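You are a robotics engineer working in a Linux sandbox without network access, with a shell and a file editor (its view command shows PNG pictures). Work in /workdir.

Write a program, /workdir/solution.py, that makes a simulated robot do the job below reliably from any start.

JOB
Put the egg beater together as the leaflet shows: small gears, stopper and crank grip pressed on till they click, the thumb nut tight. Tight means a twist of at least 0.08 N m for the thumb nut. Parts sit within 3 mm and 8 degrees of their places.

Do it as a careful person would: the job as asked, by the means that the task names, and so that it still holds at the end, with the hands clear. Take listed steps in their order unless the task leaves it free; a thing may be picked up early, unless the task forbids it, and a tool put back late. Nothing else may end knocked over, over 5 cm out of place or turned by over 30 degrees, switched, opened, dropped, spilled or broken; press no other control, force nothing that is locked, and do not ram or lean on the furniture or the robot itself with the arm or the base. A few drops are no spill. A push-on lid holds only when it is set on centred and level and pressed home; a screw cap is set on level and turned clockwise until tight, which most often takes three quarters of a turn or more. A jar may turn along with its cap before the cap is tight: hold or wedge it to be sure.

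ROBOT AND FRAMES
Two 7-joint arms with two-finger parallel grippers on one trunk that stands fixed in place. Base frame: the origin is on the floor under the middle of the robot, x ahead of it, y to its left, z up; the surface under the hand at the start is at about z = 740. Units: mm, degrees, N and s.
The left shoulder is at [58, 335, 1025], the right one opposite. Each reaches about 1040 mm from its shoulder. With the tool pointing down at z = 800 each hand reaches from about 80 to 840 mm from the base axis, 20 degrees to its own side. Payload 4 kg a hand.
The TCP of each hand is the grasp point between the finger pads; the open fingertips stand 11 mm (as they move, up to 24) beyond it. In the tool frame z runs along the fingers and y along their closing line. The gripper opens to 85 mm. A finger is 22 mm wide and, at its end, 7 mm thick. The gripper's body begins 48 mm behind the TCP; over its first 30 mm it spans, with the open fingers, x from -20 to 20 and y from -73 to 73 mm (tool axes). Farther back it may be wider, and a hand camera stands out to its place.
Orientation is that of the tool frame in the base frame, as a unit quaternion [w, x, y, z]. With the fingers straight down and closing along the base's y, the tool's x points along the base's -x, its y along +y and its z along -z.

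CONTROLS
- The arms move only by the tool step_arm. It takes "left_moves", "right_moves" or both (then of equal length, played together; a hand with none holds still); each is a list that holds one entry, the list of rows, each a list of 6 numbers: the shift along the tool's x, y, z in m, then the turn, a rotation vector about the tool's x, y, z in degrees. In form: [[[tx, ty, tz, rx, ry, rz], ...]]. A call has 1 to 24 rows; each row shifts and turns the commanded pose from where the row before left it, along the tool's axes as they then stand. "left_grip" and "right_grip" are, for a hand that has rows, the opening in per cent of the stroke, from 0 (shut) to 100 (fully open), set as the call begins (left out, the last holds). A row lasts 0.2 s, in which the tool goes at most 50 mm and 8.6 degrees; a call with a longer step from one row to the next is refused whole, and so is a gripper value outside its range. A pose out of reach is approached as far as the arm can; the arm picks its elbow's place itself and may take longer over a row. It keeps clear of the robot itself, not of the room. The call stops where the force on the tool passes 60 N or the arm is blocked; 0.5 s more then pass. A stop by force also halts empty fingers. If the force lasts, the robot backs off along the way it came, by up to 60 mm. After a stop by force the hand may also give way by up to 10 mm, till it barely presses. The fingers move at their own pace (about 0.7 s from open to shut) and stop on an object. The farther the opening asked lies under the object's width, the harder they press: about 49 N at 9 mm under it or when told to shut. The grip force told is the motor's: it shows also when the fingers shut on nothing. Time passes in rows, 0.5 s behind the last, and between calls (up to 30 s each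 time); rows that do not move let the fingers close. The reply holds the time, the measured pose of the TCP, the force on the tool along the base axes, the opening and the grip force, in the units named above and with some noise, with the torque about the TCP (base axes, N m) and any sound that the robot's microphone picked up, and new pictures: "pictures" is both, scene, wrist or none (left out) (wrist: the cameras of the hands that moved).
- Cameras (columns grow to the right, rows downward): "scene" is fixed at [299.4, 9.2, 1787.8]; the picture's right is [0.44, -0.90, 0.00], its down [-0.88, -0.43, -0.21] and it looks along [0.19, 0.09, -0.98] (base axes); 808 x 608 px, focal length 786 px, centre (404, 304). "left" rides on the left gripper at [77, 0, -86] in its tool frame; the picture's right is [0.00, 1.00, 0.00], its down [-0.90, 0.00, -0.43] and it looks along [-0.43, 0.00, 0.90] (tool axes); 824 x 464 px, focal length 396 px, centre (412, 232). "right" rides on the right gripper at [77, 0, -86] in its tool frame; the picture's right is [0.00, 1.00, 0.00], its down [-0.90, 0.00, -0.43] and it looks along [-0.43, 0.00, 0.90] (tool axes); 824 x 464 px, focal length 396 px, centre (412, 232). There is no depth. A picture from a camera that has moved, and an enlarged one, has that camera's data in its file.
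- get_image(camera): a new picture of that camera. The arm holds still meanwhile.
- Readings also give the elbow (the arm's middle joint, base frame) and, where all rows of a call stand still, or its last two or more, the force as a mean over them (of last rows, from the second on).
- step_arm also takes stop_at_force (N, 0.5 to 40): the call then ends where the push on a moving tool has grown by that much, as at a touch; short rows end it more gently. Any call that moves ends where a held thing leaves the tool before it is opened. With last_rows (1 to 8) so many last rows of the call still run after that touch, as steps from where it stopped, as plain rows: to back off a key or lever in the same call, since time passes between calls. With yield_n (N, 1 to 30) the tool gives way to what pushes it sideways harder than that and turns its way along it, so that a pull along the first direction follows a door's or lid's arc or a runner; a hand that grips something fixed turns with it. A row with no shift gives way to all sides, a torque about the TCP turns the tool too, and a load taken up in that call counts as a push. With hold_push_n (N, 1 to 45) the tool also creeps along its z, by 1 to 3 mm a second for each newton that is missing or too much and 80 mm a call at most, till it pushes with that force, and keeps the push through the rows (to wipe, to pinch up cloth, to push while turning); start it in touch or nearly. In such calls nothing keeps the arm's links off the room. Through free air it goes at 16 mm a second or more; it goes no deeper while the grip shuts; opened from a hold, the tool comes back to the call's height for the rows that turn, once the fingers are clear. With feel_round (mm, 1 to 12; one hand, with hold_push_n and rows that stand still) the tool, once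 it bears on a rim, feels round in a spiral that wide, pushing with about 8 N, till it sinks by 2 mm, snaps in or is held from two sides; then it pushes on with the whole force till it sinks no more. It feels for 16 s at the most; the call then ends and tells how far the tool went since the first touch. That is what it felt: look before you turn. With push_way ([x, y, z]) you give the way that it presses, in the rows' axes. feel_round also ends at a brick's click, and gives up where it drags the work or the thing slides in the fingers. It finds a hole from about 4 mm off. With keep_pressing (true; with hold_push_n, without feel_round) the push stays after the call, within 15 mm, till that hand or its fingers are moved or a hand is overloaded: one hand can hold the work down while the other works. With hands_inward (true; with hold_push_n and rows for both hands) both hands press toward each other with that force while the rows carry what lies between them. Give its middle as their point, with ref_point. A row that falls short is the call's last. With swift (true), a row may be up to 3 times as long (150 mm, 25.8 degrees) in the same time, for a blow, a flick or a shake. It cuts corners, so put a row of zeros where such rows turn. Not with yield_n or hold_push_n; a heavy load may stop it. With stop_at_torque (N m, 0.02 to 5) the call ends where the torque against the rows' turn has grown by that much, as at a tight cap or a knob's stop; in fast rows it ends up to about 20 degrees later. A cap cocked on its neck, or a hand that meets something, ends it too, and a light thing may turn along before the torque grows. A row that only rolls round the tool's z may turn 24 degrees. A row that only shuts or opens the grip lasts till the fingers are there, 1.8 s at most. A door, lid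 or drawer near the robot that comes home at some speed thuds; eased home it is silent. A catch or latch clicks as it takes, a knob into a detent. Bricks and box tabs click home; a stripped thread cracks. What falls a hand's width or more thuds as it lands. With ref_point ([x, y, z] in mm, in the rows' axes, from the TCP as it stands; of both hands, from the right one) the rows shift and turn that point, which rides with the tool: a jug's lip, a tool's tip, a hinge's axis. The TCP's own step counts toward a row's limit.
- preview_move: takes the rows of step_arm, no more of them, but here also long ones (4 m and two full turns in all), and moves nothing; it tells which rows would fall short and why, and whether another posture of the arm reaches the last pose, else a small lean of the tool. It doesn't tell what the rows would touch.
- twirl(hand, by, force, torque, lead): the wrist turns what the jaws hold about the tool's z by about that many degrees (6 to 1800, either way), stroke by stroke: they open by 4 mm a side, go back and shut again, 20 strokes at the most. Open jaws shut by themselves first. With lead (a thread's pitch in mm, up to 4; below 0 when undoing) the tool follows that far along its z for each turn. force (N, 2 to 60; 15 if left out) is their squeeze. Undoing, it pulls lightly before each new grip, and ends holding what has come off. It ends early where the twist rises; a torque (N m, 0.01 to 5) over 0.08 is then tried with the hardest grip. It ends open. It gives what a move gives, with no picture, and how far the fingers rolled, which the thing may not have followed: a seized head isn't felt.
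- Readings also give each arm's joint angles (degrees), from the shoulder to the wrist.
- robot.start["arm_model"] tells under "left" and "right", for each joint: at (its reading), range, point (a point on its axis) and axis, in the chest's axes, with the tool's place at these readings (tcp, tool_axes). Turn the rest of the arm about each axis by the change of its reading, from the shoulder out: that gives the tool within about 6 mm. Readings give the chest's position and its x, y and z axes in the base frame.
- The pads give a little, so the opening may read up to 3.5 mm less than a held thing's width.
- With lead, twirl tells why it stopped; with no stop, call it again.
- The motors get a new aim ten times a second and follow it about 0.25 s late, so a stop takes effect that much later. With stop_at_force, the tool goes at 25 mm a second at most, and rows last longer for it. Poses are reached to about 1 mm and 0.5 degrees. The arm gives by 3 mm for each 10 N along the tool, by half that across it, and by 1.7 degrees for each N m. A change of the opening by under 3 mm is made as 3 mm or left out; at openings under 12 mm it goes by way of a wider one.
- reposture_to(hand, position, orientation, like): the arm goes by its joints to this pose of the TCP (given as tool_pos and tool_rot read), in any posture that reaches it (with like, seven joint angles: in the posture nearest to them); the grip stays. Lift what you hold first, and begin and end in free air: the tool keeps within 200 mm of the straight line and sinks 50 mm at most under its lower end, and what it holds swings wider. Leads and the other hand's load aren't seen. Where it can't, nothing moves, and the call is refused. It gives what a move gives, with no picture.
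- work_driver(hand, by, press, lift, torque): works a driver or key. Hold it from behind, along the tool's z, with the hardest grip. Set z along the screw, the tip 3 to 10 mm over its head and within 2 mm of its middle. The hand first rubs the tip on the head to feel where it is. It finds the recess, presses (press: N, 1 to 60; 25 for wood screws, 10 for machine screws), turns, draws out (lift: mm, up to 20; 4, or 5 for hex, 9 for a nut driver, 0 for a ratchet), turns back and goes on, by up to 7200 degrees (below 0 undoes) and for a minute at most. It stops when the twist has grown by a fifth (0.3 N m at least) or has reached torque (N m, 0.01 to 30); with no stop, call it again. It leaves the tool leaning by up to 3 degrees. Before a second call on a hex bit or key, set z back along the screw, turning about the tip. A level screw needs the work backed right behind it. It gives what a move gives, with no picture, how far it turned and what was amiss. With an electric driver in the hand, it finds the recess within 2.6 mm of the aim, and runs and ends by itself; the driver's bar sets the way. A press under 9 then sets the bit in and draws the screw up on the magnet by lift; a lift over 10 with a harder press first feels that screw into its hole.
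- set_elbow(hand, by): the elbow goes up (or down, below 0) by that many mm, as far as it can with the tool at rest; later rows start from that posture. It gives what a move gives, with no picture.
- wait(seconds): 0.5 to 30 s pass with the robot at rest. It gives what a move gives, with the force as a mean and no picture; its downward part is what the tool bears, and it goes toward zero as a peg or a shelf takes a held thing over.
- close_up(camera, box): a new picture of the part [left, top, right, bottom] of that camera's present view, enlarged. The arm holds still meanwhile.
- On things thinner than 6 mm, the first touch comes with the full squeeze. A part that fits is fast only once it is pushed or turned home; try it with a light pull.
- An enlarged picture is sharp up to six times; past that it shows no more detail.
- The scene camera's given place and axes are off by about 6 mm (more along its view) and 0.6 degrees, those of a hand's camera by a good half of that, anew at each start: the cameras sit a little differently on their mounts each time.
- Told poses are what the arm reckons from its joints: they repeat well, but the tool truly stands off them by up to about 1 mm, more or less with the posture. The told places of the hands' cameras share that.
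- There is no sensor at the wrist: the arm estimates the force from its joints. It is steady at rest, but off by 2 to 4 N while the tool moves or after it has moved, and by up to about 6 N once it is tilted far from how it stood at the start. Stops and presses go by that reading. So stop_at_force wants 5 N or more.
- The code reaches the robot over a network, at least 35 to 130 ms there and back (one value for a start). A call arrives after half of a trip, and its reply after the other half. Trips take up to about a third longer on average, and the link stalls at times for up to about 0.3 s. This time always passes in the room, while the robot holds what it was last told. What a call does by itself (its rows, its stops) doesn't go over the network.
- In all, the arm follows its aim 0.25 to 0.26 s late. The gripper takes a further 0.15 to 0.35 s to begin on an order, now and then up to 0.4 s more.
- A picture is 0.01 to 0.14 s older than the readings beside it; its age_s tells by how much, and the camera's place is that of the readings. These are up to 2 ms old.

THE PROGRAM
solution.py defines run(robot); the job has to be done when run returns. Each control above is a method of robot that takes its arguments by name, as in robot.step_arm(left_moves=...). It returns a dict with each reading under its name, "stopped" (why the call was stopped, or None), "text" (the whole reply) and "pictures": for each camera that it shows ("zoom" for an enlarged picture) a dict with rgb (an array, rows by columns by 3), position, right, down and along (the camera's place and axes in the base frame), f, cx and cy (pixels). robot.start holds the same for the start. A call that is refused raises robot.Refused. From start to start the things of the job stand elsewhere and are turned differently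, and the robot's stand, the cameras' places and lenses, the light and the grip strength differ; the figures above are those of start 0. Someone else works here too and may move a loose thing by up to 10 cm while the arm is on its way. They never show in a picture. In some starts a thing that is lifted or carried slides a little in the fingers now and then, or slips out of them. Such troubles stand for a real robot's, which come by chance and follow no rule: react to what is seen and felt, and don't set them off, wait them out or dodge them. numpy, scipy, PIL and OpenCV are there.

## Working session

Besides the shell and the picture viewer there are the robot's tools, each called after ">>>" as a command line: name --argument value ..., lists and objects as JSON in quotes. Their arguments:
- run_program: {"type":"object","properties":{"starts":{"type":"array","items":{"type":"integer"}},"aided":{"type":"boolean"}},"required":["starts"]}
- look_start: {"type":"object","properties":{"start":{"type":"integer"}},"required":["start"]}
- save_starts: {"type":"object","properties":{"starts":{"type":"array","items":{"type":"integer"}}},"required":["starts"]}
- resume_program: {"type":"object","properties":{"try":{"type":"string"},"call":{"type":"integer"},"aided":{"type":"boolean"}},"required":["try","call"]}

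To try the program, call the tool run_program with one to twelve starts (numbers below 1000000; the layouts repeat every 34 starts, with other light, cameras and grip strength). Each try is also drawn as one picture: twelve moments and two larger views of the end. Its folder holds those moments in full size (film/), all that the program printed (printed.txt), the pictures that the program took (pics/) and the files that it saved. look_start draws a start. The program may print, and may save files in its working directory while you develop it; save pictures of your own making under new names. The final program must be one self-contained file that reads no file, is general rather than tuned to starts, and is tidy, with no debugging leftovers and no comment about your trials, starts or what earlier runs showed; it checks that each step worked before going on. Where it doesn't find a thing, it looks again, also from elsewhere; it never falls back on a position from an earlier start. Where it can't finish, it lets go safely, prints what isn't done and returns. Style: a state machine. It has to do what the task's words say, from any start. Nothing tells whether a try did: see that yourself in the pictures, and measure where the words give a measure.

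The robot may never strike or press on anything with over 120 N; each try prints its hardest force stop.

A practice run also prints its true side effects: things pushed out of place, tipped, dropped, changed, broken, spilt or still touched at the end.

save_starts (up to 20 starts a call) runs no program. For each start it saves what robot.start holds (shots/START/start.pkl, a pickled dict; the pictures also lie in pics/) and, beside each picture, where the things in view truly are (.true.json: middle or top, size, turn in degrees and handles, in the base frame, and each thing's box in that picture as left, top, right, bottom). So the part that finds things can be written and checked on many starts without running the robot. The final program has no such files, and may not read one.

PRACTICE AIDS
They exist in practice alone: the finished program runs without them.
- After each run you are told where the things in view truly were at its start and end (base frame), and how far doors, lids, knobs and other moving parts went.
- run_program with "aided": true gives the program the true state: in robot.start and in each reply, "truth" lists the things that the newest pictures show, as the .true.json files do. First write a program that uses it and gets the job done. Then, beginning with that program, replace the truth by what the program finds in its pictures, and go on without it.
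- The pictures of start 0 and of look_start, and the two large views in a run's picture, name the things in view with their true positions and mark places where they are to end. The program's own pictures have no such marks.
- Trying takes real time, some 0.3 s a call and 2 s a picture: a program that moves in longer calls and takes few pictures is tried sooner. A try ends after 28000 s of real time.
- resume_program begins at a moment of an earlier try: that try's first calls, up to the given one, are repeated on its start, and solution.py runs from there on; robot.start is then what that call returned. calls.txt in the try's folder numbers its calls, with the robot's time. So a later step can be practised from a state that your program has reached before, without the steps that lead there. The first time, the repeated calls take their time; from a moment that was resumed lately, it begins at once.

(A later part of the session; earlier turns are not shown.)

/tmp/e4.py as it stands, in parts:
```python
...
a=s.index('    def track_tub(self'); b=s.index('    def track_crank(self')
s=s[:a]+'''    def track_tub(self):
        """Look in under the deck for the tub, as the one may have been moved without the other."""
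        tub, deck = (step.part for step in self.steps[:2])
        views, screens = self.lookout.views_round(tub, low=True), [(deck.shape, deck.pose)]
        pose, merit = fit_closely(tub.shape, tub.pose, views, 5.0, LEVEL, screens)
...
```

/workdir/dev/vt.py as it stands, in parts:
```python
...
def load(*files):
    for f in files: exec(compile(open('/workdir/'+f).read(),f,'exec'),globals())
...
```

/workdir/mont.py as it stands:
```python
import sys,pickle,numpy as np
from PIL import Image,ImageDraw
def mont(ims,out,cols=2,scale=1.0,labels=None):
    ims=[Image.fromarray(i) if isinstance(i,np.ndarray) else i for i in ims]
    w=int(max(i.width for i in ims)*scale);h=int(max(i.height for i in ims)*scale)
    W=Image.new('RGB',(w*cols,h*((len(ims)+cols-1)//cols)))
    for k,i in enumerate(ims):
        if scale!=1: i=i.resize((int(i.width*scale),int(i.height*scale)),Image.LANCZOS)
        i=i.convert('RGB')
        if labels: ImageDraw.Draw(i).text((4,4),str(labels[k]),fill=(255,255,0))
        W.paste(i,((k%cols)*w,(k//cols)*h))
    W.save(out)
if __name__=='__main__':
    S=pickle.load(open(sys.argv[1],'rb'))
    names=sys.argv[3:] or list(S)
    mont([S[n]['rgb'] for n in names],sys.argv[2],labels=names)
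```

```bash
cd /workdir; cat src/60_arm.py src/50_world.py
```

```text
# ---------------------------------------------------------------------------
# An arm with its gripper and its camera
# ---------------------------------------------------------------------------

STILL = [0.0] * 6
STAND_OFF = 45.0


class Trouble(Exception):
    """A move or a step did not come out as planned."""


class OutOfReach(Trouble):
    pass


def backed(tool, mm):
    return tool.shifted(-mm * tool.axis)


def sweep(start, goal, twist, count):
    """Poses on the straight way from start to goal, the tool rolling by twist on the way."""
    swing = Rotation.from_matrix(goal.R @ turn(UP, -twist) @ start.R.T).as_rotvec()
    return [start.nudged(share * np.concatenate([goal.p - start.p, swing])).spun(share * twist)
            for share in np.linspace(0.0, 1.0, count + 1)]


def twists(start, goal):
    """The rolls about the tool's axis that lead to the goal: the short way round, then the long way."""
    normal = np.cross(start.axis, goal.axis)
    swung = turn(normal, angle_between(start.axis, goal.axis)) @ start.R if normal.any() else start.R
    short = bearing((swung.T @ goal.R)[:, 0])
    return short, short - math.copysign(360.0, short)


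def roof(heights):
    """The lowest concave line over evenly spaced heights."""
    line = np.array(heights, float)
    for i, j in itertools.combinations(range(len(line)), 2):
        line[i:j + 1] = np.maximum(line[i:j + 1], np.linspace(heights[i], heights[j], j - i + 1))
    return line


def row_between(a, b):
    vector = Rotation.from_matrix(a.R.T @ b.R).as_rotvec(degrees=True)
    return [float(v) for v in (*(a.local(b.p) / 1000.0), *vector)]


class Arm:
    UPPER_ARM, FOREARM = 421.0, 314.0
    ELBOW_UP = [0, 20, 0, 80, 0, 80, 0]
    ROWS_A_CALL = 24
    TRAVEL_MARGIN = 18.0
    LOWEST_FLIGHT = MAT + 62.0
    GIVE_ASIDE = 0.12
    PRESS_FORCES = (11.0, 18.0, 25.0, 32.0, 39.0, 45.0, 45.0)

    def __init__(self, robot, side, world):
        self.robot, self.side, self.world = robot, side, world
        self.outward = 1.0 if side == "left" else -1.0
        self.shoulder = np.array(robot.start["chest position"]) + robot.start["arm_model"][side]["point"][1]
        self.home = Pose((380.0, 520.0 * self.outward, 1070.0), frame(-UP, heading(0.0)))
        self.outstretched = Pose((600.0, 520.0 * self.outward, 1180.0), frame((1.0, 0.0, -0.6), UP))
        self.lens = Lens()
        picture = robot.start["pictures"][side]
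        self.picture_size = np.array(picture["rgb"].shape[1::-1], float)
        self.focal_length, self.picture_centre = picture["f"], np.array([picture["cx"], picture["cy"]])
        self.load = None
        self.partner = None
        self.heard_click = False
        self.read(robot.start)

    def read(self, reply):
        w, x, y, z = reply[f"{self.side}_tool_rot"]
        self.tool = Pose(reply[f"{self.side}_tool_pos"], Rotation.from_quat([x, y, z, w]).as_matrix())
        self.gap = float(reply[f"{self.side}_finger_gap"])
        self.joints = np.array(reply[f"{self.side}_joint angles"], float)
        self.force = np.array(reply[f"{self.side}_contact_force"], float)
        self.twist = float(reply[f"{self.side}_moment"][2])
        self.heard_click |= bool(re.search(r"heard:.*(snap|click)", reply.get("text", "")))
        return reply

    # Reach

    def strain(self, pose):
        """0 for a pose that is easy with the elbow up, 1 at the edge of the arm's reach."""
        out = pose.p - WRIST_TO_TCP * pose.axis - self.shoulder
        span = float(np.linalg.norm(out))
        way = out / span
        along = (self.UPPER_ARM ** 2 - self.FOREARM ** 2 + span ** 2) / (2 * span)
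        elbow = along * way + math.sqrt(max(self.UPPER_ARM ** 2 - along ** 2, 0.0)) * unit(UP - way[2] * way)
        wrist_bend = angle_between(out - elbow, pose.axis)
        return max(0.0, (span - 620) / 105, (380 - span) / 100, (wrist_bend - 92) / 20, (200 - out[0]) / 100)

    def can_follow(self, poses):
        rows = [row_between(a, b) for a, b in zip([self.tool] + poses, poses)]
        try:
            reply = self.robot.preview_move(**{f"{self.side}_moves": [rows]})
        except self.robot.Refused:
            return False
        return "fall short" not in reply["text"]

    # Moves

    def step(self, rows, **options):
        """Run rows, in as many calls as they need; stop at the first call that is stopped."""
        if "opening" in options:
            options[f"{self.side}_grip"] = float(np.clip(100.0 * options.pop("opening") / STROKE, 0.0, 100.0))
        for first in range(0, len(rows), self.ROWS_A_CALL):
            batch = {f"{self.side}_moves": [rows[first:first + self.ROWS_A_CALL]]}
            reply = self.read(self.robot.step_arm(**batch, **options))
            if reply["stopped"]:
                break
        return reply

    def follow(self, poses, stride=45.0, **options):
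        """Go straight from pose to pose, pausing at sharp corners."""
        rows, last, way = [], self.tool, None
        for pose in poses:
            if pose.distance(last) > 5.0:
                if way is not None and angle_between(way, pose.p - last.p) > 45:
                    rows.append(STILL)
                way = pose.p - last.p
            count = max(1, math.ceil(max(pose.distance(last) / stride, pose.angle(last) / 8.4)))
            stops = [last.towards(pose, k / count) for k in range(count + 1)]
            rows += [row_between(a, b) for a, b in zip(stops, stops[1:])]
            last = pose
        return self.step(rows, **options)

    def go(self, poses, stride=45.0, **options):
        """Follow poses through free air, and make sure of arriving."""
        for path in (poses, poses[-1:]):
            stopped = self.follow(path, stride, **options)["stopped"]
            if stopped:
                raise Trouble(f"the {self.side} arm was {stopped}")
            if self.tool.distance(poses[-1]) < 6.0 and self.tool.angle(poses[-1]) < 4.0:
                return
            if self.tool.distance(poses[-1]) > 25.0 or self.tool.angle(poses[-1]) > 10.0:
                break
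        raise OutOfReach(f"the {self.side} arm fell short")

    def settle(self, goal):
        """Take out what is left of the way to a pose."""
        for _ in range(3):
            if self.tool.distance(goal) > 0.3 or self.tool.angle(goal) > 0.3:
                self.go([goal], 10.0)

    def touch(self, goal, stride, force):
        """Go slowly towards a pose till something pushes back; tell whether it did."""
        return bool(self.follow([goal], stride, stop_at_force=force)["stopped"])

    def bear_down(self, rows, force, **options):
        """Run rows while the tool pushes straight down."""
        return self.step(rows, hold_push_n=force, push_way=(self.tool.R.T @ -UP).tolist(), **options)

    def press(self, further=0.0):
        """Push down harder and harder till something clicks, if need be some mm further still, and ease off.

        The arm bends aside under the load, and is steered against that, so as not to tip the work.
        """
        touch, calm = self.tool, self.force

        def push(force):
            aim = touch.p + self.GIVE_ASIDE * (self.force - calm)
            self.bear_down([row_between(self.tool, Pose((*aim[:2], self.tool.p[2]), touch.R))] + [STILL] * 4, force)

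        for most in self.PRESS_FORCES:
            push(most)
            if self.heard_click:
                break
            if self.tool.p[2] < touch.p[2] - 16.0:
                raise Trouble("the fingertips found nothing to press")
        if further and not self.heard_click:
            self.follow([self.tool.raised(-further)], 0.5)
        for force in (*np.arange(min(self.force[2] - calm[2], most) - 9.0, 5.0, -9.0), 2.0, 2.0):
            push(float(force))

    def set_gap(self, opening):
        self.step([STILL], opening=opening)

    def withdraw(self):
        self.follow([backed(self.tool, STAND_OFF)], 10.0)

    def skin(self):
        """Points all over the gripper and what it holds."""
        skin = gripper_skin(round(self.gap))
        return skin if self.load is None else np.vstack([skin, self.load.hull])

    def route(self, start, goal, twist, skin):
        """Corners of a way that rises as far as it must to clear what lies between."""
        count = int(np.clip(max(goal.distance(start) / 35, abs(twist) / 20, goal.angle(start) / 20), 2, 16))
        poses = sweep(start, goal, twist, count)
        rises = np.array([max(0.0, self.LOWEST_FLIGHT - pose.apply(skin)[:, 2].min()) for pose in poses])
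        blocked = np.arange(count + 1)
        while len(blocked) and rises.max() < 320:
            room = self.world.clearance([poses[k].raised(rises[k]) for k in blocked], skin, (), self.TRAVEL_MARGIN)
            blocked = blocked[room < self.TRAVEL_MARGIN]
            rises[blocked] += 12.0
        padded = np.pad(rises, 1)
        rises = roof(np.maximum(rises, 0.6 * np.maximum(padded[:-2], padded[2:])))
        return [pose.raised(rise) for pose, rise in zip(poses, rises)] + [goal]

    def find_route(self, goal, onward, skin):
        spare_roll = [goal.spun(12.0), goal.spun(-12.0)] if onward else []
        for twist in twists(self.tool, goal):
            path = self.route(self.tool, goal, twist, skin)
            if self.can_follow(path + spare_roll + list(onward)):
                return path
        return None

    def travel(self, goal, onward=(), opening=None):
        """Go to a pose in free air, in a posture from which the onward poses are in reach too."""
        self.partner.go_home()
        skin, options = self.skin(), {}
        if opening is not None:
            skin, options = np.vstack([skin, gripper_skin(round(opening))]), {"opening": opening}
        path = self.find_route(goal, onward, skin)
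        if path is None:
            self.go_home(tidy=True)
            path = self.find_route(goal, onward, skin)
        if path is None:
            raise OutOfReach(f"the {self.side} arm finds no way")
        self.go(path, 45.0 if self.load is None else 32.0, **options)

    def go_home(self, tidy=False):
        """Leave the work free, and straighten out a posture that has drifted."""
        if self.tool.distance(self.home) > 10.0 or self.tool.angle(self.home) > 5.0:
            path = self.find_route(self.home, (), self.skin())
            if path is None:
                self.follow([self.tool.raised(max(self.home.p[2] - self.tool.p[2], 1.0))])
            else:
                self.go(path)
        if tidy or self.tool.distance(self.home) > 10.0 or np.abs(self.joints[[2, 4]]).max() > 45.0:
            if not self.reposture(self.home):
                self.reposture(self.outstretched)
                self.reposture(self.home)
        if self.tool.distance(self.home) > 10.0:
            raise OutOfReach(f"the {self.side} arm cannot get home")

    def reposture(self, pose):
        """Go to a pose by the joints, ending with the elbow up; tell whether a way was found."""
        x, y, z, w = Rotation.from_matrix(pose.R).as_quat().tolist()
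        for _ in range(3):
            with contextlib.suppress(self.robot.Refused):
                self.read(self.robot.reposture_to(hand=self.side, position=pose.p.tolist(),
                                                  orientation=[w, x, y, z], like=self.ELBOW_UP))
                return True
        return False

    # Pictures

    def would_see(self, points, tool, gap):
        """The share of some points that the camera shows past the fingers, with the tool at a pose."""
        points = tool.local(points)
        q = CAMERA_IN_TOOL.local(points)
        framed = np.all(self.focal_length * np.abs(q[:, :2]) < q[:, 2:] * self.picture_size / 2, axis=1)
        return float(np.mean(framed & ~behind_fingers(CAMERA_IN_TOOL.p, points, gap)))

    def look(self, point=None, radius=None):
        """A picture from the hand's camera: all of it, or enlarged round a point."""
        if point is None:
            picture = self.robot.get_image(camera=self.side)["pictures"][self.side]
        else:
            picture = self.robot.close_up(camera=self.side, box=self.box_round(point, radius))["pictures"]["zoom"]
        return View(picture, self.lens, self.tool, self.gap)

    def box_round(self, point, radius):
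        size = self.picture_size
        q = (self.tool @ CAMERA_IN_TOOL @ self.lens.mount).local(point)
        scale = self.focal_length / max(q[2], 20.0)
        half = size / 2 * np.clip(2 * radius * scale / size[1], 1 / 6, 1.0)
        middle = np.clip(self.picture_centre + scale * q[:2], half, size - half)
        return [int(round(v)) for v in (*(middle - half), *(middle + half))]


# ---------------------------------------------------------------------------
# What is known to be on the table, and how near the gripper comes to it
# ---------------------------------------------------------------------------

WORK_AREA = np.array([330.0, 490.0])


class World:
    def __init__(self):
        self.things = []

    def all(self, kind):
        return [thing for thing in self.things if thing.kind is kind]

    def loose(self, kind):
        return [thing for thing in self.all(kind) if not thing.built_in]

    def the(self, kind):
        return next(iter(self.all(kind)), None)

    @staticmethod
    @contextlib.contextmanager
    def supposing(thing, pose):
        real, thing.pose = thing.pose, pose
        try:
            yield
        finally:
            thing.pose = real

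    def on_mat(self, points):
        return self.the(MAT_KIND).pose.local(points)

    def in_work_area(self, point):
        return bool(np.all(np.abs(self.on_mat(point)[:2]) < WORK_AREA))

    def floor(self, points):
        """The height of the mat or the table under each point."""
        return np.where(np.all(np.abs(self.on_mat(points)[..., :2]) < MAT_HALF, axis=-1), MAT, TABLE)

    def shelf(self, point):
        """The height of the work's top if a point is over it, else None."""
        tub = self.the(TUB)
        if tub is not None and np.all(np.abs(tub.pose.local(point)[:2]) < (90, 63)):
            return MAT + DECK_OVER_TUB
        return None

    def floors_near(self, point):
        """The heights at which a part may rest near a point."""
        return sorted({*self.floor(point + ring(35.0, 0.0, 12)), self.shelf(point)} - {None})

    def trespass(self, points, near):
        """How deep points dip into the room beyond the mat's ends, where cloths and dishes lie, save near a place."""
        beyond = np.abs(self.on_mat(points)[:, 1]) - MAT_HALF[1] - 12.0
        depth = np.minimum(beyond, TABLE + 55.0 - points[:, 2])
        return float(np.max(depth[np.linalg.norm(points - near, axis=1) > 45.0], initial=0.0))

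    def hovering(self, thing, skip=()):
        """How far a thing is from resting on anything, or how deep it is sunk in."""
        return abs(float(self.distances(thing.hull, (thing, *skip)).min()))

    @staticmethod
    def overlap(a, b):
        return b.shape.distance(b.pose.local(a.pose.apply(a.shape.core))).min() < 0.0

    def distances(self, points, skip=(), ground=True, reach=30.0):
        """Distance (up to reach) from each point to the nearest thing."""
        nearest, (x, y, z) = np.full(len(points), reach), points.T.copy()
        if ground:
            nearest = np.minimum(nearest, z - TABLE)
        for thing in self.things:
            if thing in skip or (thing.kind is MAT_KIND and not ground):
                continue
            hull = thing.hull.T.copy()
            low, high = hull.min(axis=1) - reach, hull.max(axis=1) + reach
            near = np.flatnonzero((z < high[2]) & (x > low[0]) & (x < high[0]) & (y > low[1]) & (y < high[1]))
            if len(near):
                nearest[near] = np.minimum(nearest[near], thing.shape.distance(thing.pose.local(points[near])))
        return nearest

    def clearance(self, poses, skin, skip=(), reach=8.0):
        """For each pose, how near (up to reach) a skin of points that is put there comes to anything."""
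        result = []
        for first in range(0, len(poses), 100):
            points = np.concatenate([pose.apply(skin) for pose in poses[first:first + 100]])
            result.append(self.distances(points, skip, reach=reach).reshape(-1, len(skin)).min(axis=1))
        return np.concatenate(result) if result else np.zeros(0)

    def in_sight(self, points, eye, skip=()):
        """The share of the points that nothing hides from an eye there."""
        steps = np.arange(6.0, 170.0, 3.0)[:, None]
        trails = points[:, None] + steps * unit(eye - points)[:, None]
        free = self.distances(trails.reshape(-1, 3), skip, False, 1.0).reshape(len(points), -1) > 0.5
        return float(free.all(axis=1).mean())

    def shows(self, thing, eye):
        """The share of a thing that other things do not hide from an eye there."""
        hull = thing.hull
        return self.in_sight((hull[::max(1, len(hull) // 12)] + thing.middle) / 2, eye, (thing,))

    def screens(self, point, skip=()):
        """The things that may hide something at a point."""
        return [(thing.shape, thing.pose) for thing in self.things
                if thing not in skip and thing.kind not in (MAT_KIND, LEAFLET, TUB)
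                and thing.shape.distance(thing.pose.local(point)) < 70]
```

```bash
cd /workdir; cat src/75_planning.py src/45_gripper.py
```

```text
# ---------------------------------------------------------------------------
# Choosing how to take a part and set it down
# ---------------------------------------------------------------------------

SPINS = np.arange(0, 360, 15)
PLAY = 10.0
BRUSH = 3.4


def exit_shifts(way):
    return [way * mm for mm in (5, 12, 25, STAND_OFF)] + [way * STAND_OFF + UP * mm for mm in (20, 45, 70)]


class Grasp:
    """A way of holding a part: the tool's pose in the part's frame, at each of the spins about its axis.

    In a skew grasp the fingers come down askew to a lying part, which swings into line as they shut.
    """

    def __init__(self, kind, hold, tool, cost, skew=0.0):
        self.hold, self.cost = hold, hold.penalty + cost + abs(skew) / 20
        play = PLAY + 0.5 * abs(skew)
        self.opening = hold.width + play
        self.skin, self.core = gripper_skin(hold.width, play), gripper_skin(hold.width, play, BRUSH)
        pivot = Pose(UP * np.mean(hold.span))
        askew = pivot @ Pose(R=turn((1, 0, 0), skew)) @ pivot.inverse() @ tool
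        self.holding, self.taking = ([Pose().spun(spin) @ pose for spin in SPINS] for pose in (tool, askew))
        skin = gripper_skin(hold.width + play - 7.0, 7.0)
        tools = self.taking if kind.shape.spin_period == 360 else self.taking[:1]
        gaps = [min(kind.shape.distance(backed(t, mm).apply(skin)).min() for mm in (0, 15)) for t in tools]
        self.usable = np.resize(np.array(gaps) > 1.0, len(SPINS)) & np.isfinite(cost)


def round_grasp(kind, hold, lean, depth, shallow=False, skew=0.0):
    """The tool leans about its closing line, and the pads' leading corner goes to a depth.

    A shallow grasp keeps the pads within the part's girth, so that they clear the top that it lies on.
    """
    tip, side = fingertip(hold.width), 1.0 if lean <= 0 else -1.0
    aside = float(np.interp(abs(lean), (0, 20, 45, 70), (11, 5, 0, -5)))
    if shallow:
        aside = max(aside, PAD_WIDTH * math.cos(math.radians(lean)) - hold.width / 2 + 1.5, -2.6)
    R = turn((0, 1, 0), lean) @ FINGERS_DOWN
    corner = R @ (side * PAD_WIDTH / 2, 0.0, tip)
    flip = turn((1, 0, 0), 180 if hold.from_below else 0)
    tool = Pose(UP * depth + flip @ (np.array([-side * aside, 0.0, 0.0]) - corner), flip @ R)
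    sideways, _, along = tool.local(UP * np.linspace(*hold.span, 12)[:, None]).T
    bite = float(np.minimum(PAD_WIDTH / 2 - np.abs(sideways), tip - along).max())
    cost = abs(lean) / 30 + 0.3 * max(0.0, 6.0 - bite) + 0.1 * shallow + 0.1 * (lean < 0)
    return Grasp(kind, hold, tool, cost if bite > 2.2 else np.inf, skew)


def end_grasp(kind, hold, depth, side):
    tool = Pose((fingertip(hold.width) - depth, 0.0, np.mean(hold.span)), frame((-1, 0, 0), (0, side, 0)))
    return Grasp(kind, hold, tool, 0.15 * (max(hold.depths) - depth))


@functools.lru_cache(maxsize=None)
def grasps(kind):
    """Every grasp of a part, the plainest first."""
    result = []
    for hold in kind.holds:
        if hold.endwise:
            result += [end_grasp(kind, hold, depth, side) for depth in hold.depths for side in (1, -1)]
            continue
        for lean, depth in itertools.product(hold.leans, hold.depths):
            result.append(round_grasp(kind, hold, lean, depth))
            if 20 < hold.width < 32 and abs(lean) >= 20:
                result.append(round_grasp(kind, hold, lean, depth, shallow=True))
            if 20 < hold.width < 32 and abs(lean) >= 70 and max(kind.rests) > 45:
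                result += [round_grasp(kind, hold, lean, depth, skew=skew) for skew in (-30, -15, 15, 30)]
    return sorted((grasp for grasp in result if grasp.usable.any()), key=lambda grasp: grasp.cost)


def rate_tools(arm, tools, skin, skip, rise=0.0, core=None):
    """What it costs to bring the tool to each of some poses and away again; inf where it can't be done.

    With a core, the gripper's skin may brush things at a high cost, as long as that core stays clear.
    """
    world, costs, core = arm.world, np.full(len(tools), np.inf), skin if core is None else core
    strains = np.array([arm.strain(tool) if tool.axis[2] < -0.25 else np.inf for tool in tools])
    for k in np.flatnonzero(strains < 1.0):
        strains[k] = max(strains[k], arm.strain(backed(tools[k], STAND_OFF)), arm.strain(tools[k].raised(rise)))
    able = np.flatnonzero(strains < 1.0)
    standing = [thing for thing in world.things if thing.kind is not MAT_KIND]
    able = able[world.clearance([tools[k] for k in able], skin[skin[:, 2] > -60.0], standing) > 0.4]
    able = able[world.clearance([tools[k] for k in able], core, skip) > 0.4]
    way_in = ((0, 6), (15, 2), (30, 0), (STAND_OFF, 0), (STAND_OFF, 25), (STAND_OFF, 55))
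    for k in able:
        near = [backed(tools[k], back).raised(up) for back, up in way_in]
        room = world.clearance(near, skin, skip).min()
        if room > 1.0 or (core is not skin and world.clearance(near, core, skip).min() > 0.4):
            costs[k] = (1.5 * strains[k] ** 2 + (angle_between(tools[k].axis, -UP) / 45) ** 2
                        + float(np.interp(room, (-3.0, 1.0, 7.0), (12.0, 1.8, 0.0)))
                        + 0.1 * world.trespass(tools[k].apply(skin), tools[k].p))
    return costs


@dataclass
class Target:
    """Where a part is to go, spun by any multiple of period; at rise above it, the camera should show the marks."""
    pose: Pose
    period: int = 15
    rise: float = 40.0
    marks: np.ndarray = None


@dataclass
class Plan:
    """One arm takes a part with a grasp, moves it out along a way, and sets it down at a goal."""
    cost: float
    arm: Arm
    grasp: Grasp
    taking: Pose
    holding: Pose
    way_out: np.ndarray
    goal: Pose


class Planner:
    """Plans for one part as it lies."""

    def __init__(self, thing, arms, banned=()):
        self.thing, self.arms, self.banned = thing, arms, banned
        self.world = arms[0].world
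        hull = thing.hull
        self.pose = thing.pose.raised(float(np.clip((self.world.floor(hull) - hull[:, 2]).max(), 0.0, 2.0)))
        self.pick_costs, self.ways_out = {}, {}

    def picks(self, arm, grasp):
        if (arm, grasp) not in self.pick_costs:
            tools = [self.pose @ tool for tool in grasp.taking]
            costs = rate_tools(arm, tools, grasp.skin, (self.thing,), 80.0, grasp.core)
            costs[~grasp.usable] = np.inf
            for k, tool in enumerate(tools):
                costs[k] += 2.0 * sum(arm is other and tool.angle(pose) < 25 for other, pose in self.banned)
            self.pick_costs[arm, grasp] = costs
        return self.pick_costs[arm, grasp]

    def places(self, arm, grasp, target):
        tools = [target.pose @ tool for tool in grasp.holding]
        costs = rate_tools(arm, tools, grasp.skin, (self.thing,), target.rise)
        for k in np.flatnonzero(np.isfinite(costs)) if target.marks is not None else ():
            shown = arm.would_see(target.marks, tools[k].raised(target.rise), grasp.hold.width)
            costs[k] += np.interp(shown, (0.16, 0.32), (5.0, 0.0))
        return costs

    def room(self, pose, skin, shifts):
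        return self.world.clearance([pose.shifted(shift) for shift in shifts], skin, (self.thing,)).min()

    def exits(self):
        """The ways along which the part itself can come free."""
        hull = self.thing.shape.hull
        least = min(self.room(self.pose, hull, [np.zeros(3)]), 0.0) - 1.0
        ways = [UP] + [slanted(slant, azimuth) for slant in (30, 60, 85) for azimuth in range(0, 360, 45)]
        return [way for way in ways if self.room(self.pose, hull, exit_shifts(way)) > least]

    def way_out(self, grasp, k):
        """The steepest exit that the gripper can follow too, or None."""
        if (grasp, k) not in self.ways_out:
            tool, skin = self.pose @ grasp.taking[k], gripper_skin(grasp.hold.width)
            if self.room(tool, skin, [np.zeros(3)]) < 0.0:
                skin = gripper_skin(grasp.hold.width, 0.0, BRUSH)
            least = min(self.room(tool, skin, [np.zeros(3)]) - 0.3, 0.5)
            self.ways_out[grasp, k] = next(
                (way for way in self.exits if self.room(tool, skin, exit_shifts(way)) > least), None)
        return self.ways_out[grasp, k]

    def hidden(self, tool):
        """The share of the part that the camera cannot see as the fingers stand before it."""
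        return 1.0 - self.world.shows(self.thing, backed(self.pose @ tool, STAND_OFF).apply(CAMERA_IN_TOOL.p))

    def to(self, target, limit=np.inf):
        """The cheapest plan that brings the part to a target."""
        best = None
        allowed = (SPINS[None] - SPINS[:, None]) % target.period == 0
        for grasp, arm in itertools.product(grasps(self.thing.kind), self.arms):
            if grasp.cost >= limit:
                break
            picks = self.picks(arm, grasp)
            if grasp.cost + picks.min() >= limit:
                continue
            totals = np.where(allowed, grasp.cost + picks[:, None] + self.places(arm, grasp, target), np.inf)
            for k in np.argsort(totals.min(axis=1)):
                j = int(totals[k].argmin())
                if totals[k, j] >= limit:
                    break
                way = self.way_out(grasp, k)
                if way is None:
                    continue
                cost = totals[k, j] + angle_between(way, UP) / 60 + 1.5 * self.hidden(grasp.taking[k])
                if cost < limit:
                    limit, spun = cost, target.pose.spun(SPINS[j] - SPINS[k])
                    best = Plan(cost, arm, grasp, grasp.taking[k], grasp.holding[k], way, spun)
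        return best

    def by_way_of_mat(self, target, limit=np.inf):
        """The first half of the cheapest plan that lays the part on the mat and takes it anew."""
        best, kind, world = None, self.thing.kind, self.world
        for spot in free_spots(world, self.thing, (self.pose.p + target.pose.p) / 2, kind.shape.radius + 10.0):
            for rest in rests_at(kind, spot):
                first = self.to(Target(rest), limit)
                if first is not None:
                    with world.supposing(self.thing, first.goal):
                        second = Planner(self.thing, self.arms).to(target, limit - first.cost)
                    if second is not None:
                        best, limit = first, first.cost + second.cost
            if best is not None:
                break
        return best


def rests_at(kind, spot):
    """The ways that a part may be laid on a spot of the mat, but for its spin."""
    return [resting(kind.shape, turn(heading(azimuth), tilt), spot, MAT)
            for tilt in kind.rests for azimuth in (range(0, 360, 45) if tilt else (0,))]


def free_spots(world, thing, near, least_room):
    """A few roomy places on the mat, well apart, those that are handy for both arms first."""
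    places = world.the(MAT_KIND).pose.apply(level_shifts(130, 320, 15) + UP * MAT_THICKNESS)
    room = np.full(len(places), 120.0)
    for other in world.things:
        if other is not thing and other.kind is not MAT_KIND:
            room = np.minimum(room, other.shape.distance(other.pose.local(places + 10 * UP)))
    worth = room - 0.15 * np.linalg.norm(places - near, axis=1) - 0.15 * np.linalg.norm(places - (520, 0, MAT), axis=1)
    worth[room < least_room] = -np.inf
    spots = []
    while len(spots) < 4 and np.isfinite(worth.max()):
        spots.append(places[worth.argmax()])
        worth[np.linalg.norm(places - spots[-1], axis=1) < 110] = -np.inf
    return spots


def plan_laying_down(arm, grasp):
    """Where on the mat a held part is best laid: in a way that it rests, or failing that as it hangs."""
    world, load = arm.world, arm.load
    spots = free_spots(world, load, arm.tool.p, 0.6 * load.shape.radius)
    if not spots:
        raise Trouble("there is no room on the mat")
    for spot in spots:
        rests = [rest.spun(spin) for rest in rests_at(load.kind, spot) for spin in SPINS]
        costs = rate_tools(arm, [rest @ load.pose.inverse() for rest in rests], grasp.skin, (), 40.0)
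        costs[world.clearance([rest.raised(4.0) for rest in rests], load.shape.hull) < 3.5] = np.inf
        if np.isfinite(costs.min()):
            return rests[int(costs.argmin())]
    return resting(load.shape, (arm.tool @ load.pose).R, spots[0], MAT)


def plan_presses(arms, part, host):
    """Arms and tool poses whose shut fingertips meet the middle of a part's top, the best first."""
    top, options = part.pose.apply(UP * part.shape.hull[:, 2].max()), []
    for lean, arm in itertools.product(range(-30, 31, 10), arms):
        R = turn((0, 1, 0), lean) @ FINGERS_DOWN
        tip = (-np.sign(lean) * PAD_WIDTH / 2, 0.0, fingertip(0.0))
        tools = [Pose(top).spun(spin) @ Pose(-R @ tip, R) for spin in SPINS]
        costs = rate_tools(arm, tools, gripper_skin(0, 2 * PLAY), (part, host), 35.0)
        options += [(cost + abs(lean) / 10 + tool.angle(arm.tool) / 180 + tool.distance(arm.tool) / 600, arm, tool)
                    for cost, tool in zip(costs, tools) if np.isfinite(cost)]
    return [option[1:] for option in sorted(options, key=lambda option: option[0])]


def plan_strokes(arms, part, hold, stroke=0):
    """Arms and grasps from which a part on the work can be turned clockwise by a stroke, the best first."""
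    options, count = [], 1 + stroke // (SPINS[1] - SPINS[0])
    for lean, arm in itertools.product(range(-30, 31, 10), arms):
        grasp = round_grasp(part.kind, hold, lean, hold.depths[0])
        tools = [Pose(part.pose.p) @ tool for tool in grasp.holding]
        costs = rate_tools(arm, tools, grasp.skin, (part,), 10.0)
        for k, tool in enumerate(tools):
            cost = np.take(costs, k - np.arange(count), mode="wrap").max()
            if np.isfinite(cost):
                options.append((cost + abs(lean) / 10 + tool.angle(arm.tool) / 900, arm, grasp.holding[k]))
    return [option[1:] for option in sorted(options, key=lambda option: option[0])]


# ---------------------------------------------------------------------------
# The gripper (tool frame)
# ---------------------------------------------------------------------------

STROKE = 85.0
PAD_WIDTH = 22.0
WRIST_TO_TCP = 309.0
FINGERS_DOWN = np.diag([-1.0, 1.0, -1.0])
CAMERA_IN_TOOL = Pose((77.0, 0.0, -86.0), frame((-0.4314, 0.0, 0.9021), (0.0, 1.0, 0.0)))


def fingertip(gap):
    """How far the fingertips stand beyond the TCP; they swing on links."""
    link = 57.15
    return 24.4 - link + math.sqrt(link ** 2 - (gap / 2 - 5.7) ** 2)


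@functools.lru_cache(maxsize=64)
def finger_blocks(gap, play=0.0):
    """Boxes round both fingers, from their tips back to the knuckles, as they open from gap by play."""
    inner, outer, tip = gap / 2, (gap + play) / 2, fingertip(gap)
    knuckle = float(np.interp(gap + play, (0.0, 34.0, STROKE), (63.0, 68.0, 75.0)))
    one = [((-11, inner, tip - 7), (11, outer + 7.5, tip)),
           ((-11, inner, tip - 38), (11, outer + 13, tip - 7)),
           ((-14, inner + 1, tip - 42), (14, outer + 22, tip - 27)),
           ((-20, inner - 2, tip - 62), (20, outer + 33, tip - 39)),
           ((-20, 0, -60), (20, (outer + 33 + knuckle) / 2, tip - 58)),
           ((-22, 0, -98), (22, knuckle, -48))]
    other = [((low[0], -high[1], low[2]), (high[0], -low[1], high[2])) for low, high in one]
    return np.array(one + other, float)


def behind_fingers(eye, points, gap):
    """Whether the fingers are between an eye and each of some points."""
    rays = points - eye + 1e-9
    a, b = np.transpose(finger_blocks(gap) - eye, (1, 2, 0))[..., None] / rays.T[:, None]
    enter, leave = np.minimum(a, b).max(axis=0), np.maximum(a, b).min(axis=0)
    return ((enter < leave) & (enter < 1.0) & (leave > 0.0)).any(axis=0)


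@functools.lru_cache(maxsize=None)
def gripper_skin(gap, play=0.0, inset=0.0):
    """Points all over the gripper, its camera and the wrist, whose outlines are drawn wide unless they are inset."""
    parts = [box_skin(low + inset, high - inset, 4.5 if high[0] < 12 else 11.0)
             for low, high in finger_blocks(gap, play)]
    housings = [((35, -16, -145), (100, 16, -83)), ((-59, -22, -127), (-30, 22, -83)),
                ((-40, -50, -172), (82, 50, -141))]
    parts += [box_skin(np.add(low, inset), np.subtract(high, inset), 14.0) for low, high in housings]
    parts += [ring(40.0 - inset, z, 16) for z in (-88, -104, -122)]
    parts += [ring(50.0 - inset, z, 12) for z in range(-190, -380, -30)]
    return np.vstack(parts)
```

```bash
cd /workdir; ls runs/054_start390 runs/054_start390/film; cat runs/054_start390/printed.txt; tail -60 runs/054_start390/calls.txt | cut -c1-220; cat src/40_kit.py | sed -n 100,225p
```

```text
runs/054_start390:
calls.txt
film
film.png
pics
printed.txt
solution.py

runs/054_start390/film:
00_0s.png
01_59s.png
02_114s.png
03_251s.png
04_394s.png
05_625s.png
06_909s.png
07_1121s.png
08_1386s.png
09_1802s.png
10_2221s.png
11_2616s.png
Setback at 'first whisk in its hole': the left arm was stopped in row 23 (left hand): the held thing left the tool; the commanded pose is now the measured one.
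Setback at 'second whisk in its hole': the left arm was stopped in row 9 (left hand): the held thing left the tool; the commanded pose is now the measured one.
Setback at 'crank grip pressed on': the left arm was stopped in row 11 (left hand): the held thing left the tool; the commanded pose is now the measured one.
Setback at 'crank grip pressed on': no loose crank grip is to be seen.
Setback at 'crank grip pressed on': no loose crank grip is to be seen.
Setback at 'crank grip pressed on': no loose crank grip is to be seen.
Setback at 'crank grip pressed on': the crank grip is not where it was.
Setback at 'crank grip pressed on': no loose crank grip is to be seen.
Setback at 'crank grip pressed on': no loose crank grip is to be seen.
Setback at 'crank grip pressed on': no loose crank grip is to be seen.
Setback at 'crank grip pressed on': no loose crank grip is to be seen.
Not done: crank grip pressed on. The last trouble: no loose crank grip is to be seen.
1521 2521.6 s step_arm
1522 2521.7 s close_up
1523 2523.6 s preview_move
1524 2527.0 s step_arm
1525 2527.1 s get_image
1526 2527.3 s preview_move
1527 2529.7 s step_arm
1528 2529.8 s get_image
1529 2530.0 s preview_move
1530 2532.6 s step_arm
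1531 2532.7 s get_image
1532 2533.0 s preview_move
1533 2536.9 s step_arm
1534 2537.1 s preview_move
1535 2539.3 s step_arm
1536 2539.4 s get_image
1537 2539.6 s preview_move
1538 2541.9 s step_arm
1539 2542.1 s get_image
1540 2542.3 s preview_move
1541 2545.4 s step_arm
1542 2545.6 s get_image
1543 2553.2 s preview_move
1544 2557.5 s step_arm
1545 2557.7 s close_up
1546 2558.1 s preview_move
1547 2560.9 s step_arm
1548 2561.0 s close_up
1549 2562.8 s preview_move
1550 2566.8 s step_arm
1551 2566.9 s preview_move
1552 2570.2 s step_arm
1553 2570.3 s get_image
1554 2570.5 s preview_move
1555 2572.8 s step_arm
1556 2573.0 s get_image
1557 2573.2 s preview_move
1558 2575.8 s step_arm
1559 2575.9 s get_image
1560 2576.1 s preview_move
1561 2580.2 s step_arm
1562 2580.3 s preview_move
1563 2582.5 s step_arm
1564 2582.6 s get_image
1565 2582.8 s preview_move
1566 2585.0 s step_arm
1567 2585.1 s get_image
1568 2585.3 s preview_move
1569 2587.8 s step_arm
1570 2587.9 s get_image
1571 2598.9 s preview_move
1572 2603.2 s step_arm
1573 2603.3 s close_up
1574 2603.6 s preview_move
1575 2607.1 s step_arm
1576 2607.2 s close_up
1577 2610.0 s step_arm
1578 2611.6 s step_arm
1579 2611.8 s preview_move
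1580 2615.8 s step_arm


def wheel_shape():
    """The crank points along x."""
    shape = Shape(360)
    shape.cog(26, 28.17, 31.68, 4.3, 2.3, 0, 10.85)
    shape.lathe([(14.9, 10.85), (14.9, 18.9)], flank=2)
    shape.bore(7.41, 0, 18.9, count=32)
    shape.block((10, -6.7, 14.5), (65.8, 6.7, 18))
    for z in (14.5, 18):
        shape.line((65.8, -6.7, z), (65.8, 6.7, z), 4)
        for y in (-6.7, 6.7):
            shape.line((15, y, z), (65.8, y, z), 12)
    shape.lathe([(4, 18), (4, 31.85), (3, 32.85)], at=(CRANK_LENGTH, 0), count=16, rims=(1, 2), flank=4)
    return shape


def collar_shape():
    shape = Shape()
    shape.lathe([(12.3, 0), (13, 0.7), (13, 6.35), (12.3, 7.05)], rims=(1, 2), flank=3)
    shape.bore(7.5, 0, 7.05, count=40)
    return shape


def nut_shape():
    shape = Shape()
    shape.lathe([(15.05, 0), (15.05, 13.5), (13.05, 15.5)], flank=3)
    shape.bore(4.5, 0, 13, mouths=(0,))
    return shape


def grip_shape():
    """The bored, narrow end is at the origin."""
    shape = Shape()
    shape.lathe([(8.4, 0), (9.03, 0.65), (9.08, 14.7), (10.3, 23.4), (11.52, 32.1), (9.5, 34.1)],
                rims=(1, 4, 5), count=32, flank=6)
    shape.bore(4.36, 0, 15, mouths=(0,))
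    return shape


@dataclass(frozen=True, eq=False)
class Hold:
    """A round stretch of a part that the pads can take; they come along the axis to one of some depths.

    An endwise hold has the pads on the part's two ends instead, and its depths count from the axis. A stretch that
    is not quite round may be wider by a bulge.
    """
    width: float
    span: tuple
    depths: tuple
    leans: tuple = tuple(range(-90, 91, 10))
    penalty: float = 0.0
    from_below: bool = False
    endwise: bool = False
    bulge: float = 0.0

    def fills(self, gap):
        return self.width - 7.0 < gap < self.width + self.bulge + 3.0


@dataclass(frozen=True, eq=False)
class Kind:
    """A sort of thing; rests are the tilts at which it lies by itself on a flat top."""
    name: str
    shape: Shape
    colours: str = ""
    rests: tuple = (0,)
    holds: tuple = ()


def end_hold(low, high, depths=(5, 1.5, -2)):
    return Hold(round(high - low), (low, high), depths, penalty=2.0, endwise=True)


SLIGHT = tuple(range(-40, 41, 10))
THREAD_HOLD = Hold(8, (32, 41), (33,))
CAGE_HOLD = Hold(26, (-50, -26), (-26, -36), (-90, -75, -60, 60, 75, 90), 2.5, from_below=True, bulge=10.0)
LOW_WHISK_HOLDS = (Hold(48, (0, 3.7), (-5,), penalty=3.0),
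                   Hold(48, (0, 3.7), (8.5,), penalty=3.0, from_below=True), CAGE_HOLD)

MAT_KIND = Kind("mat", mat_shape())
LEAFLET = Kind("leaflet", leaflet_shape())
STAND = Kind("whisk stand", stand_shape())
TUB = Kind("tub", tub_shape())
PLATE = Kind("deck plate", plate_shape())
DECK = Kind("deck", deck_shape(), "wood", (0,), (Hold(14, (4, 30), (8,), SLIGHT),))
WHISK = Kind("whisk", whisk_shape(), "wood", (79,),
             (Hold(8, (4, 15), (5.2,)), *LOW_WHISK_HOLDS, end_hold(-5, 3.7, (-13.5,))))
GEAR = Kind("small gear", with_gear(Shape(30), 0), "red", (0,), (Hold(31, (0, 12), (2, 5)),))
GEARED_WHISK = Kind("whisk with its gear", with_gear(whisk_shape(30), 4), "wood red", (79, 130),
                    (Hold(31, (4, 16), (6, 9)), *LOW_WHISK_HOLDS))
WHISKS = (WHISK, GEARED_WHISK)
STOPPER = Kind("stopper", stopper_shape(), "yellow", (0, 90),
               (Hold(24, (5, 17), (6.6, 10)), Hold(24, (5, 17), (16, 13, 21), penalty=1.0, from_below=True),
                end_hold(0, 18)))
WHEEL = Kind("crank wheel", wheel_shape(), "red", (0,),
             (Hold(30, (11, 19), (12.2,), SLIGHT), Hold(63, (0, 11), (2.5, 5), SLIGHT, 0.6)))
COLLAR = Kind("collar", collar_shape(), "grey", (0,), (Hold(26, (0.7, 6.4), (1.3, 2.6)),))
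NUT = Kind("thumb nut", nut_shape(), "grey", (0, 90),
           (Hold(30, (0, 13.5), (3, 6)), Hold(30, (0, 13.5), (12, 9, 18), penalty=1.0, from_below=True),
            end_hold(0, 15.5)))
GRIP = Kind("crank grip", grip_shape(), "wood", (86, 0),
            (Hold(23, (28, 32), (16, 21)), Hold(23, (20, 28), (32.5,), penalty=1.0, from_below=True), end_hold(0, 34)))


@dataclass(eq=False)
class Thing:
    kind: Kind
    pose: Pose
    built_in: bool = False

    @property
    def shape(self):
        return self.kind.shape

    @property
    def hull(self):
        return self.pose.apply(self.shape.hull)

    @property
    def pieces(self):
        return [self.pose.apply(piece) for piece in self.shape.pieces]

    @property
    def middle(self):
        return self.pose.apply(self.shape.middle)
```

View /workdir/runs/054_start390/film.png

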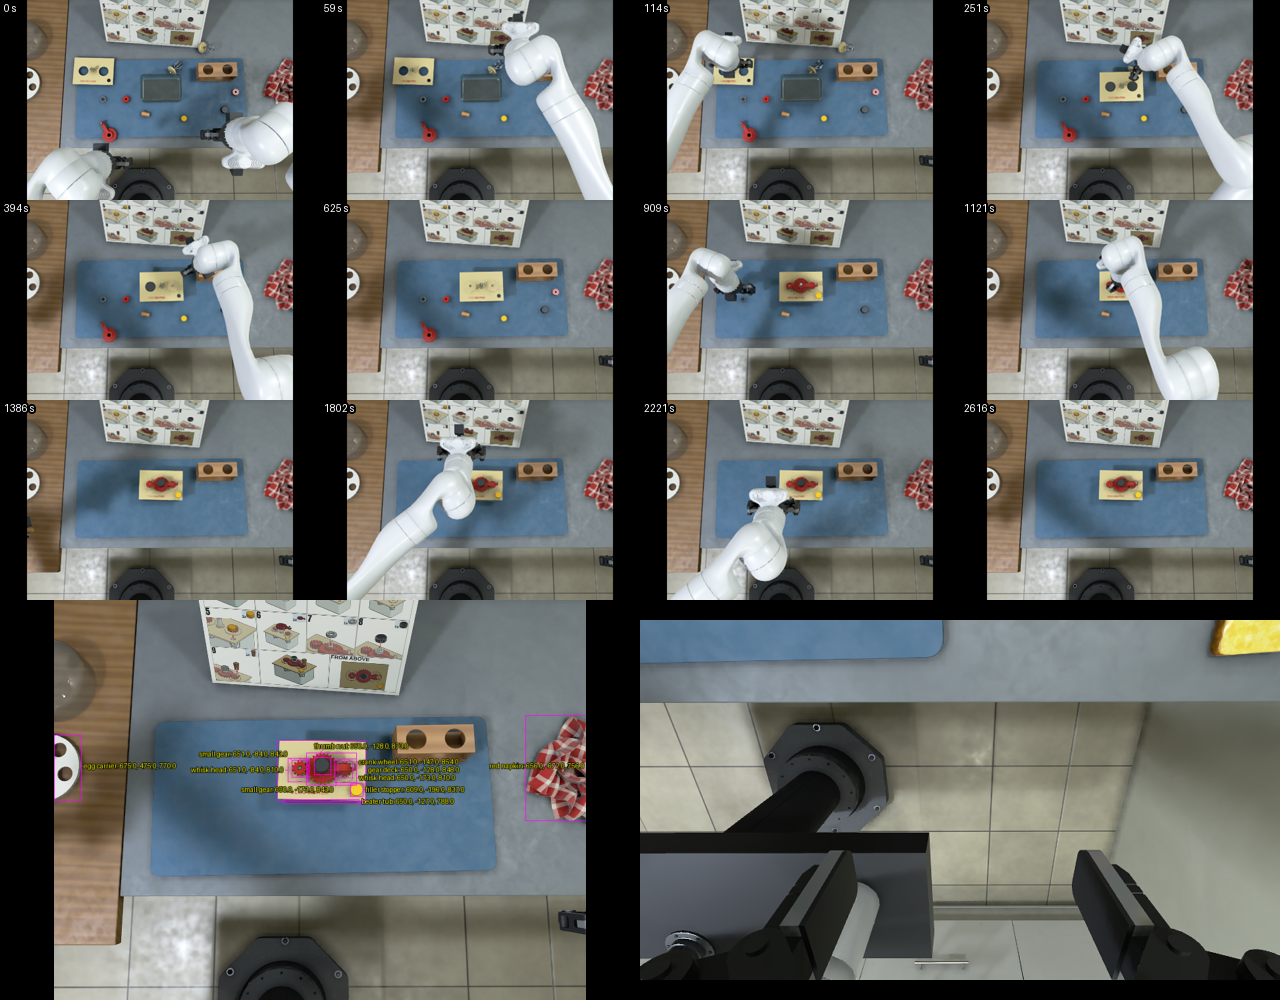

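```bash
cd /workdir; awk '$2>1230 && $2<1400' runs/054_start390/calls.txt | tr '\n' ';' | cut -c1-3500; echo; ls runs/054_start390/pics | grep png | awk -F_ '$1>880 && $1<1090' | tr '\n' ' '; cat runs/054_start390/pics/$(ls runs/054_start390/pics | grep json | sed -n 100p)
```

```text
729 1230.5 s step_arm;730 1231.4 s step_arm;731 1232.2 s step_arm;732 1233.0 s step_arm;733 1234.0 s step_arm;734 1235.2 s step_arm;735 1240.4 s step_arm;736 1242.0 s step_arm;737 1245.8 s step_arm;738 1246.7 s step_arm;739 1247.5 s step_arm;740 1248.3 s step_arm;741 1249.1 s step_arm;742 1250.3 s step_arm;743 1255.5 s step_arm;744 1257.0 s step_arm;745 1260.8 s step_arm;746 1261.6 s step_arm;747 1261.7 s get_image;748 1262.6 s step_arm;749 1263.4 s step_arm;750 1264.2 s step_arm;751 1265.5 s step_arm;752 1269.8 s step_arm;753 1271.5 s step_arm;754 1275.4 s step_arm;755 1276.3 s step_arm;756 1277.1 s step_arm;757 1277.9 s step_arm;758 1278.7 s step_arm;759 1280.0 s step_arm;760 1281.3 s step_arm;761 1282.5 s step_arm;762 1283.9 s step_arm;763 1284.8 s step_arm;764 1285.6 s step_arm;765 1287.4 s step_arm;766 1291.0 s step_arm;767 1292.7 s step_arm;768 1293.9 s step_arm;769 1294.7 s step_arm;770 1295.5 s step_arm;771 1296.3 s step_arm;772 1297.2 s step_arm;773 1298.4 s step_arm;774 1302.1 s step_arm;775 1303.5 s step_arm;776 1307.1 s step_arm;777 1308.0 s step_arm;778 1308.8 s step_arm;779 1309.6 s step_arm;780 1311.0 s step_arm;781 1314.6 s step_arm;782 1316.2 s step_arm;783 1317.5 s step_arm;784 1318.3 s step_arm;785 1319.1 s step_arm;786 1319.9 s step_arm;787 1320.8 s step_arm;788 1322.2 s step_arm;789 1325.8 s step_arm;790 1327.4 s step_arm;791 1328.6 s step_arm;792 1329.4 s step_arm;793 1331.1 s step_arm;794 1331.5 s preview_move;795 1334.4 s step_arm;796 1334.5 s get_image;797 1335.0 s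 preview_move;798 1340.3 s step_arm;799 1340.4 s get_image;800 1344.4 s preview_move;801 1347.0 s step_arm;802 1347.2 s close_up;803 1347.5 s preview_move;804 1350.8 s step_arm;805 1350.9 s close_up;806 1352.6 s preview_move;807 1356.8 s step_arm;808 1356.9 s preview_move;809 1362.3 s step_arm;810 1362.4 s close_up;811 1363.5 s step_arm;812 1365.7 s step_arm;813 1367.1 s step_arm;814 1368.8 s step_arm;815 1368.9 s preview_move;816 1374.3 s step_arm;817 1374.5 s close_up;818 1375.1 s get_image;819 1377.3 s step_arm;820 1378.1 s step_arm;821 1378.9 s step_arm;822 1379.8 s step_arm;823 1380.1 s preview_move;824 1380.2 s preview_move;825 1386.5 s step_arm;826 1389.2 s step_arm;827 1395.3 s reposture_to;828 1395.4 s preview_move;829 1398.4 s step_arm;830 1398.5 s get_image;831 1398.9 s preview_move;

1002_zoom.png 1007_left.png 1010_left.png 1013_left.png 1018_right.png 1021_right.png 1024_right.png 1029_zoom.png 1033_zoom.png 1036_left.png 1039_left.png 1042_left.png 1047_right.png 1050_right.png 1053_right.png 1056_zoom.png 1059_zoom.png 1064_left.png 1067_left.png 1070_left.png 1075_right.png 1078_right.png 1081_right.png 1084_zoom.png 1088_zoom.png 887_right.png 890_right.png 893_zoom.png 896_zoom.png 902_left.png 905_left.png 908_left.png 913_right.png 916_right.png 919_right.png 922_zoom.png 925_zoom.png 931_left.png 934_left.png 937_left.png 942_right.png 945_right.png 948_right.png 951_zoom.png 954_zoom.png 959_left.png 962_left.png 965_left.png 971_right.png 974_right.png 977_right.png 983_zoom.png 986_zoom.png 993_right.png 996_right.png 999_zoom.png {"position": [652.3, -298.2, 1139.2], "right": [-0.8988, -0.3812, -0.2162], "down": [-0.4383, 0.7757, 0.4541], "along": [-0.0055, 0.5029, -0.8643], "f": 395.7, "cx": 412.0, "cy": 232.0, "age_s": 0.035}
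```

```bash
cd /workdir; ls runs/054_start390/pics | grep png | awk -F_ '$1>790 && $1<880' | tr '\n' ' '; python3 - <<'E'
import json,glob,sys
sys.path.insert(0,'.')
from mont import mont
from PIL import Image
import numpy as np
fs=sorted([f for f in glob.glob('runs/054_start390/pics/*.png') if 806<=int(f.split('/')[-1].split('_')[0])<=850], key=lambda f:int(f.split('/')[-1].split('_')[0]))
for f in fs:
    j=json.load(open(f[:-4]+'.json')); print(f.split('/')[-1], j['position'], j['along'])
mont([np.array(Image.open(f).convert('RGB')) for f in fs[:9]],'v/a.png',3,0.55,[f.split('/')[-1] for f in fs[:9]])
E
```

```text
802_right.png 852_right.png 855_right.png 858_zoom.png 861_zoom.png 866_zoom.png 873_zoom.png 874_left.png Traceback (most recent call last):
  File "<stdin>", line 9, in <module>
  File "/workdir/mont.py", line 5, in mont
    w=int(max(i.width for i in ims)*scale);h=int(max(i.height for i in ims)*scale)
          ~~~^^^^^^^^^^^^^^^^^^^^^^
ValueError: max() iterable argument is empty
```

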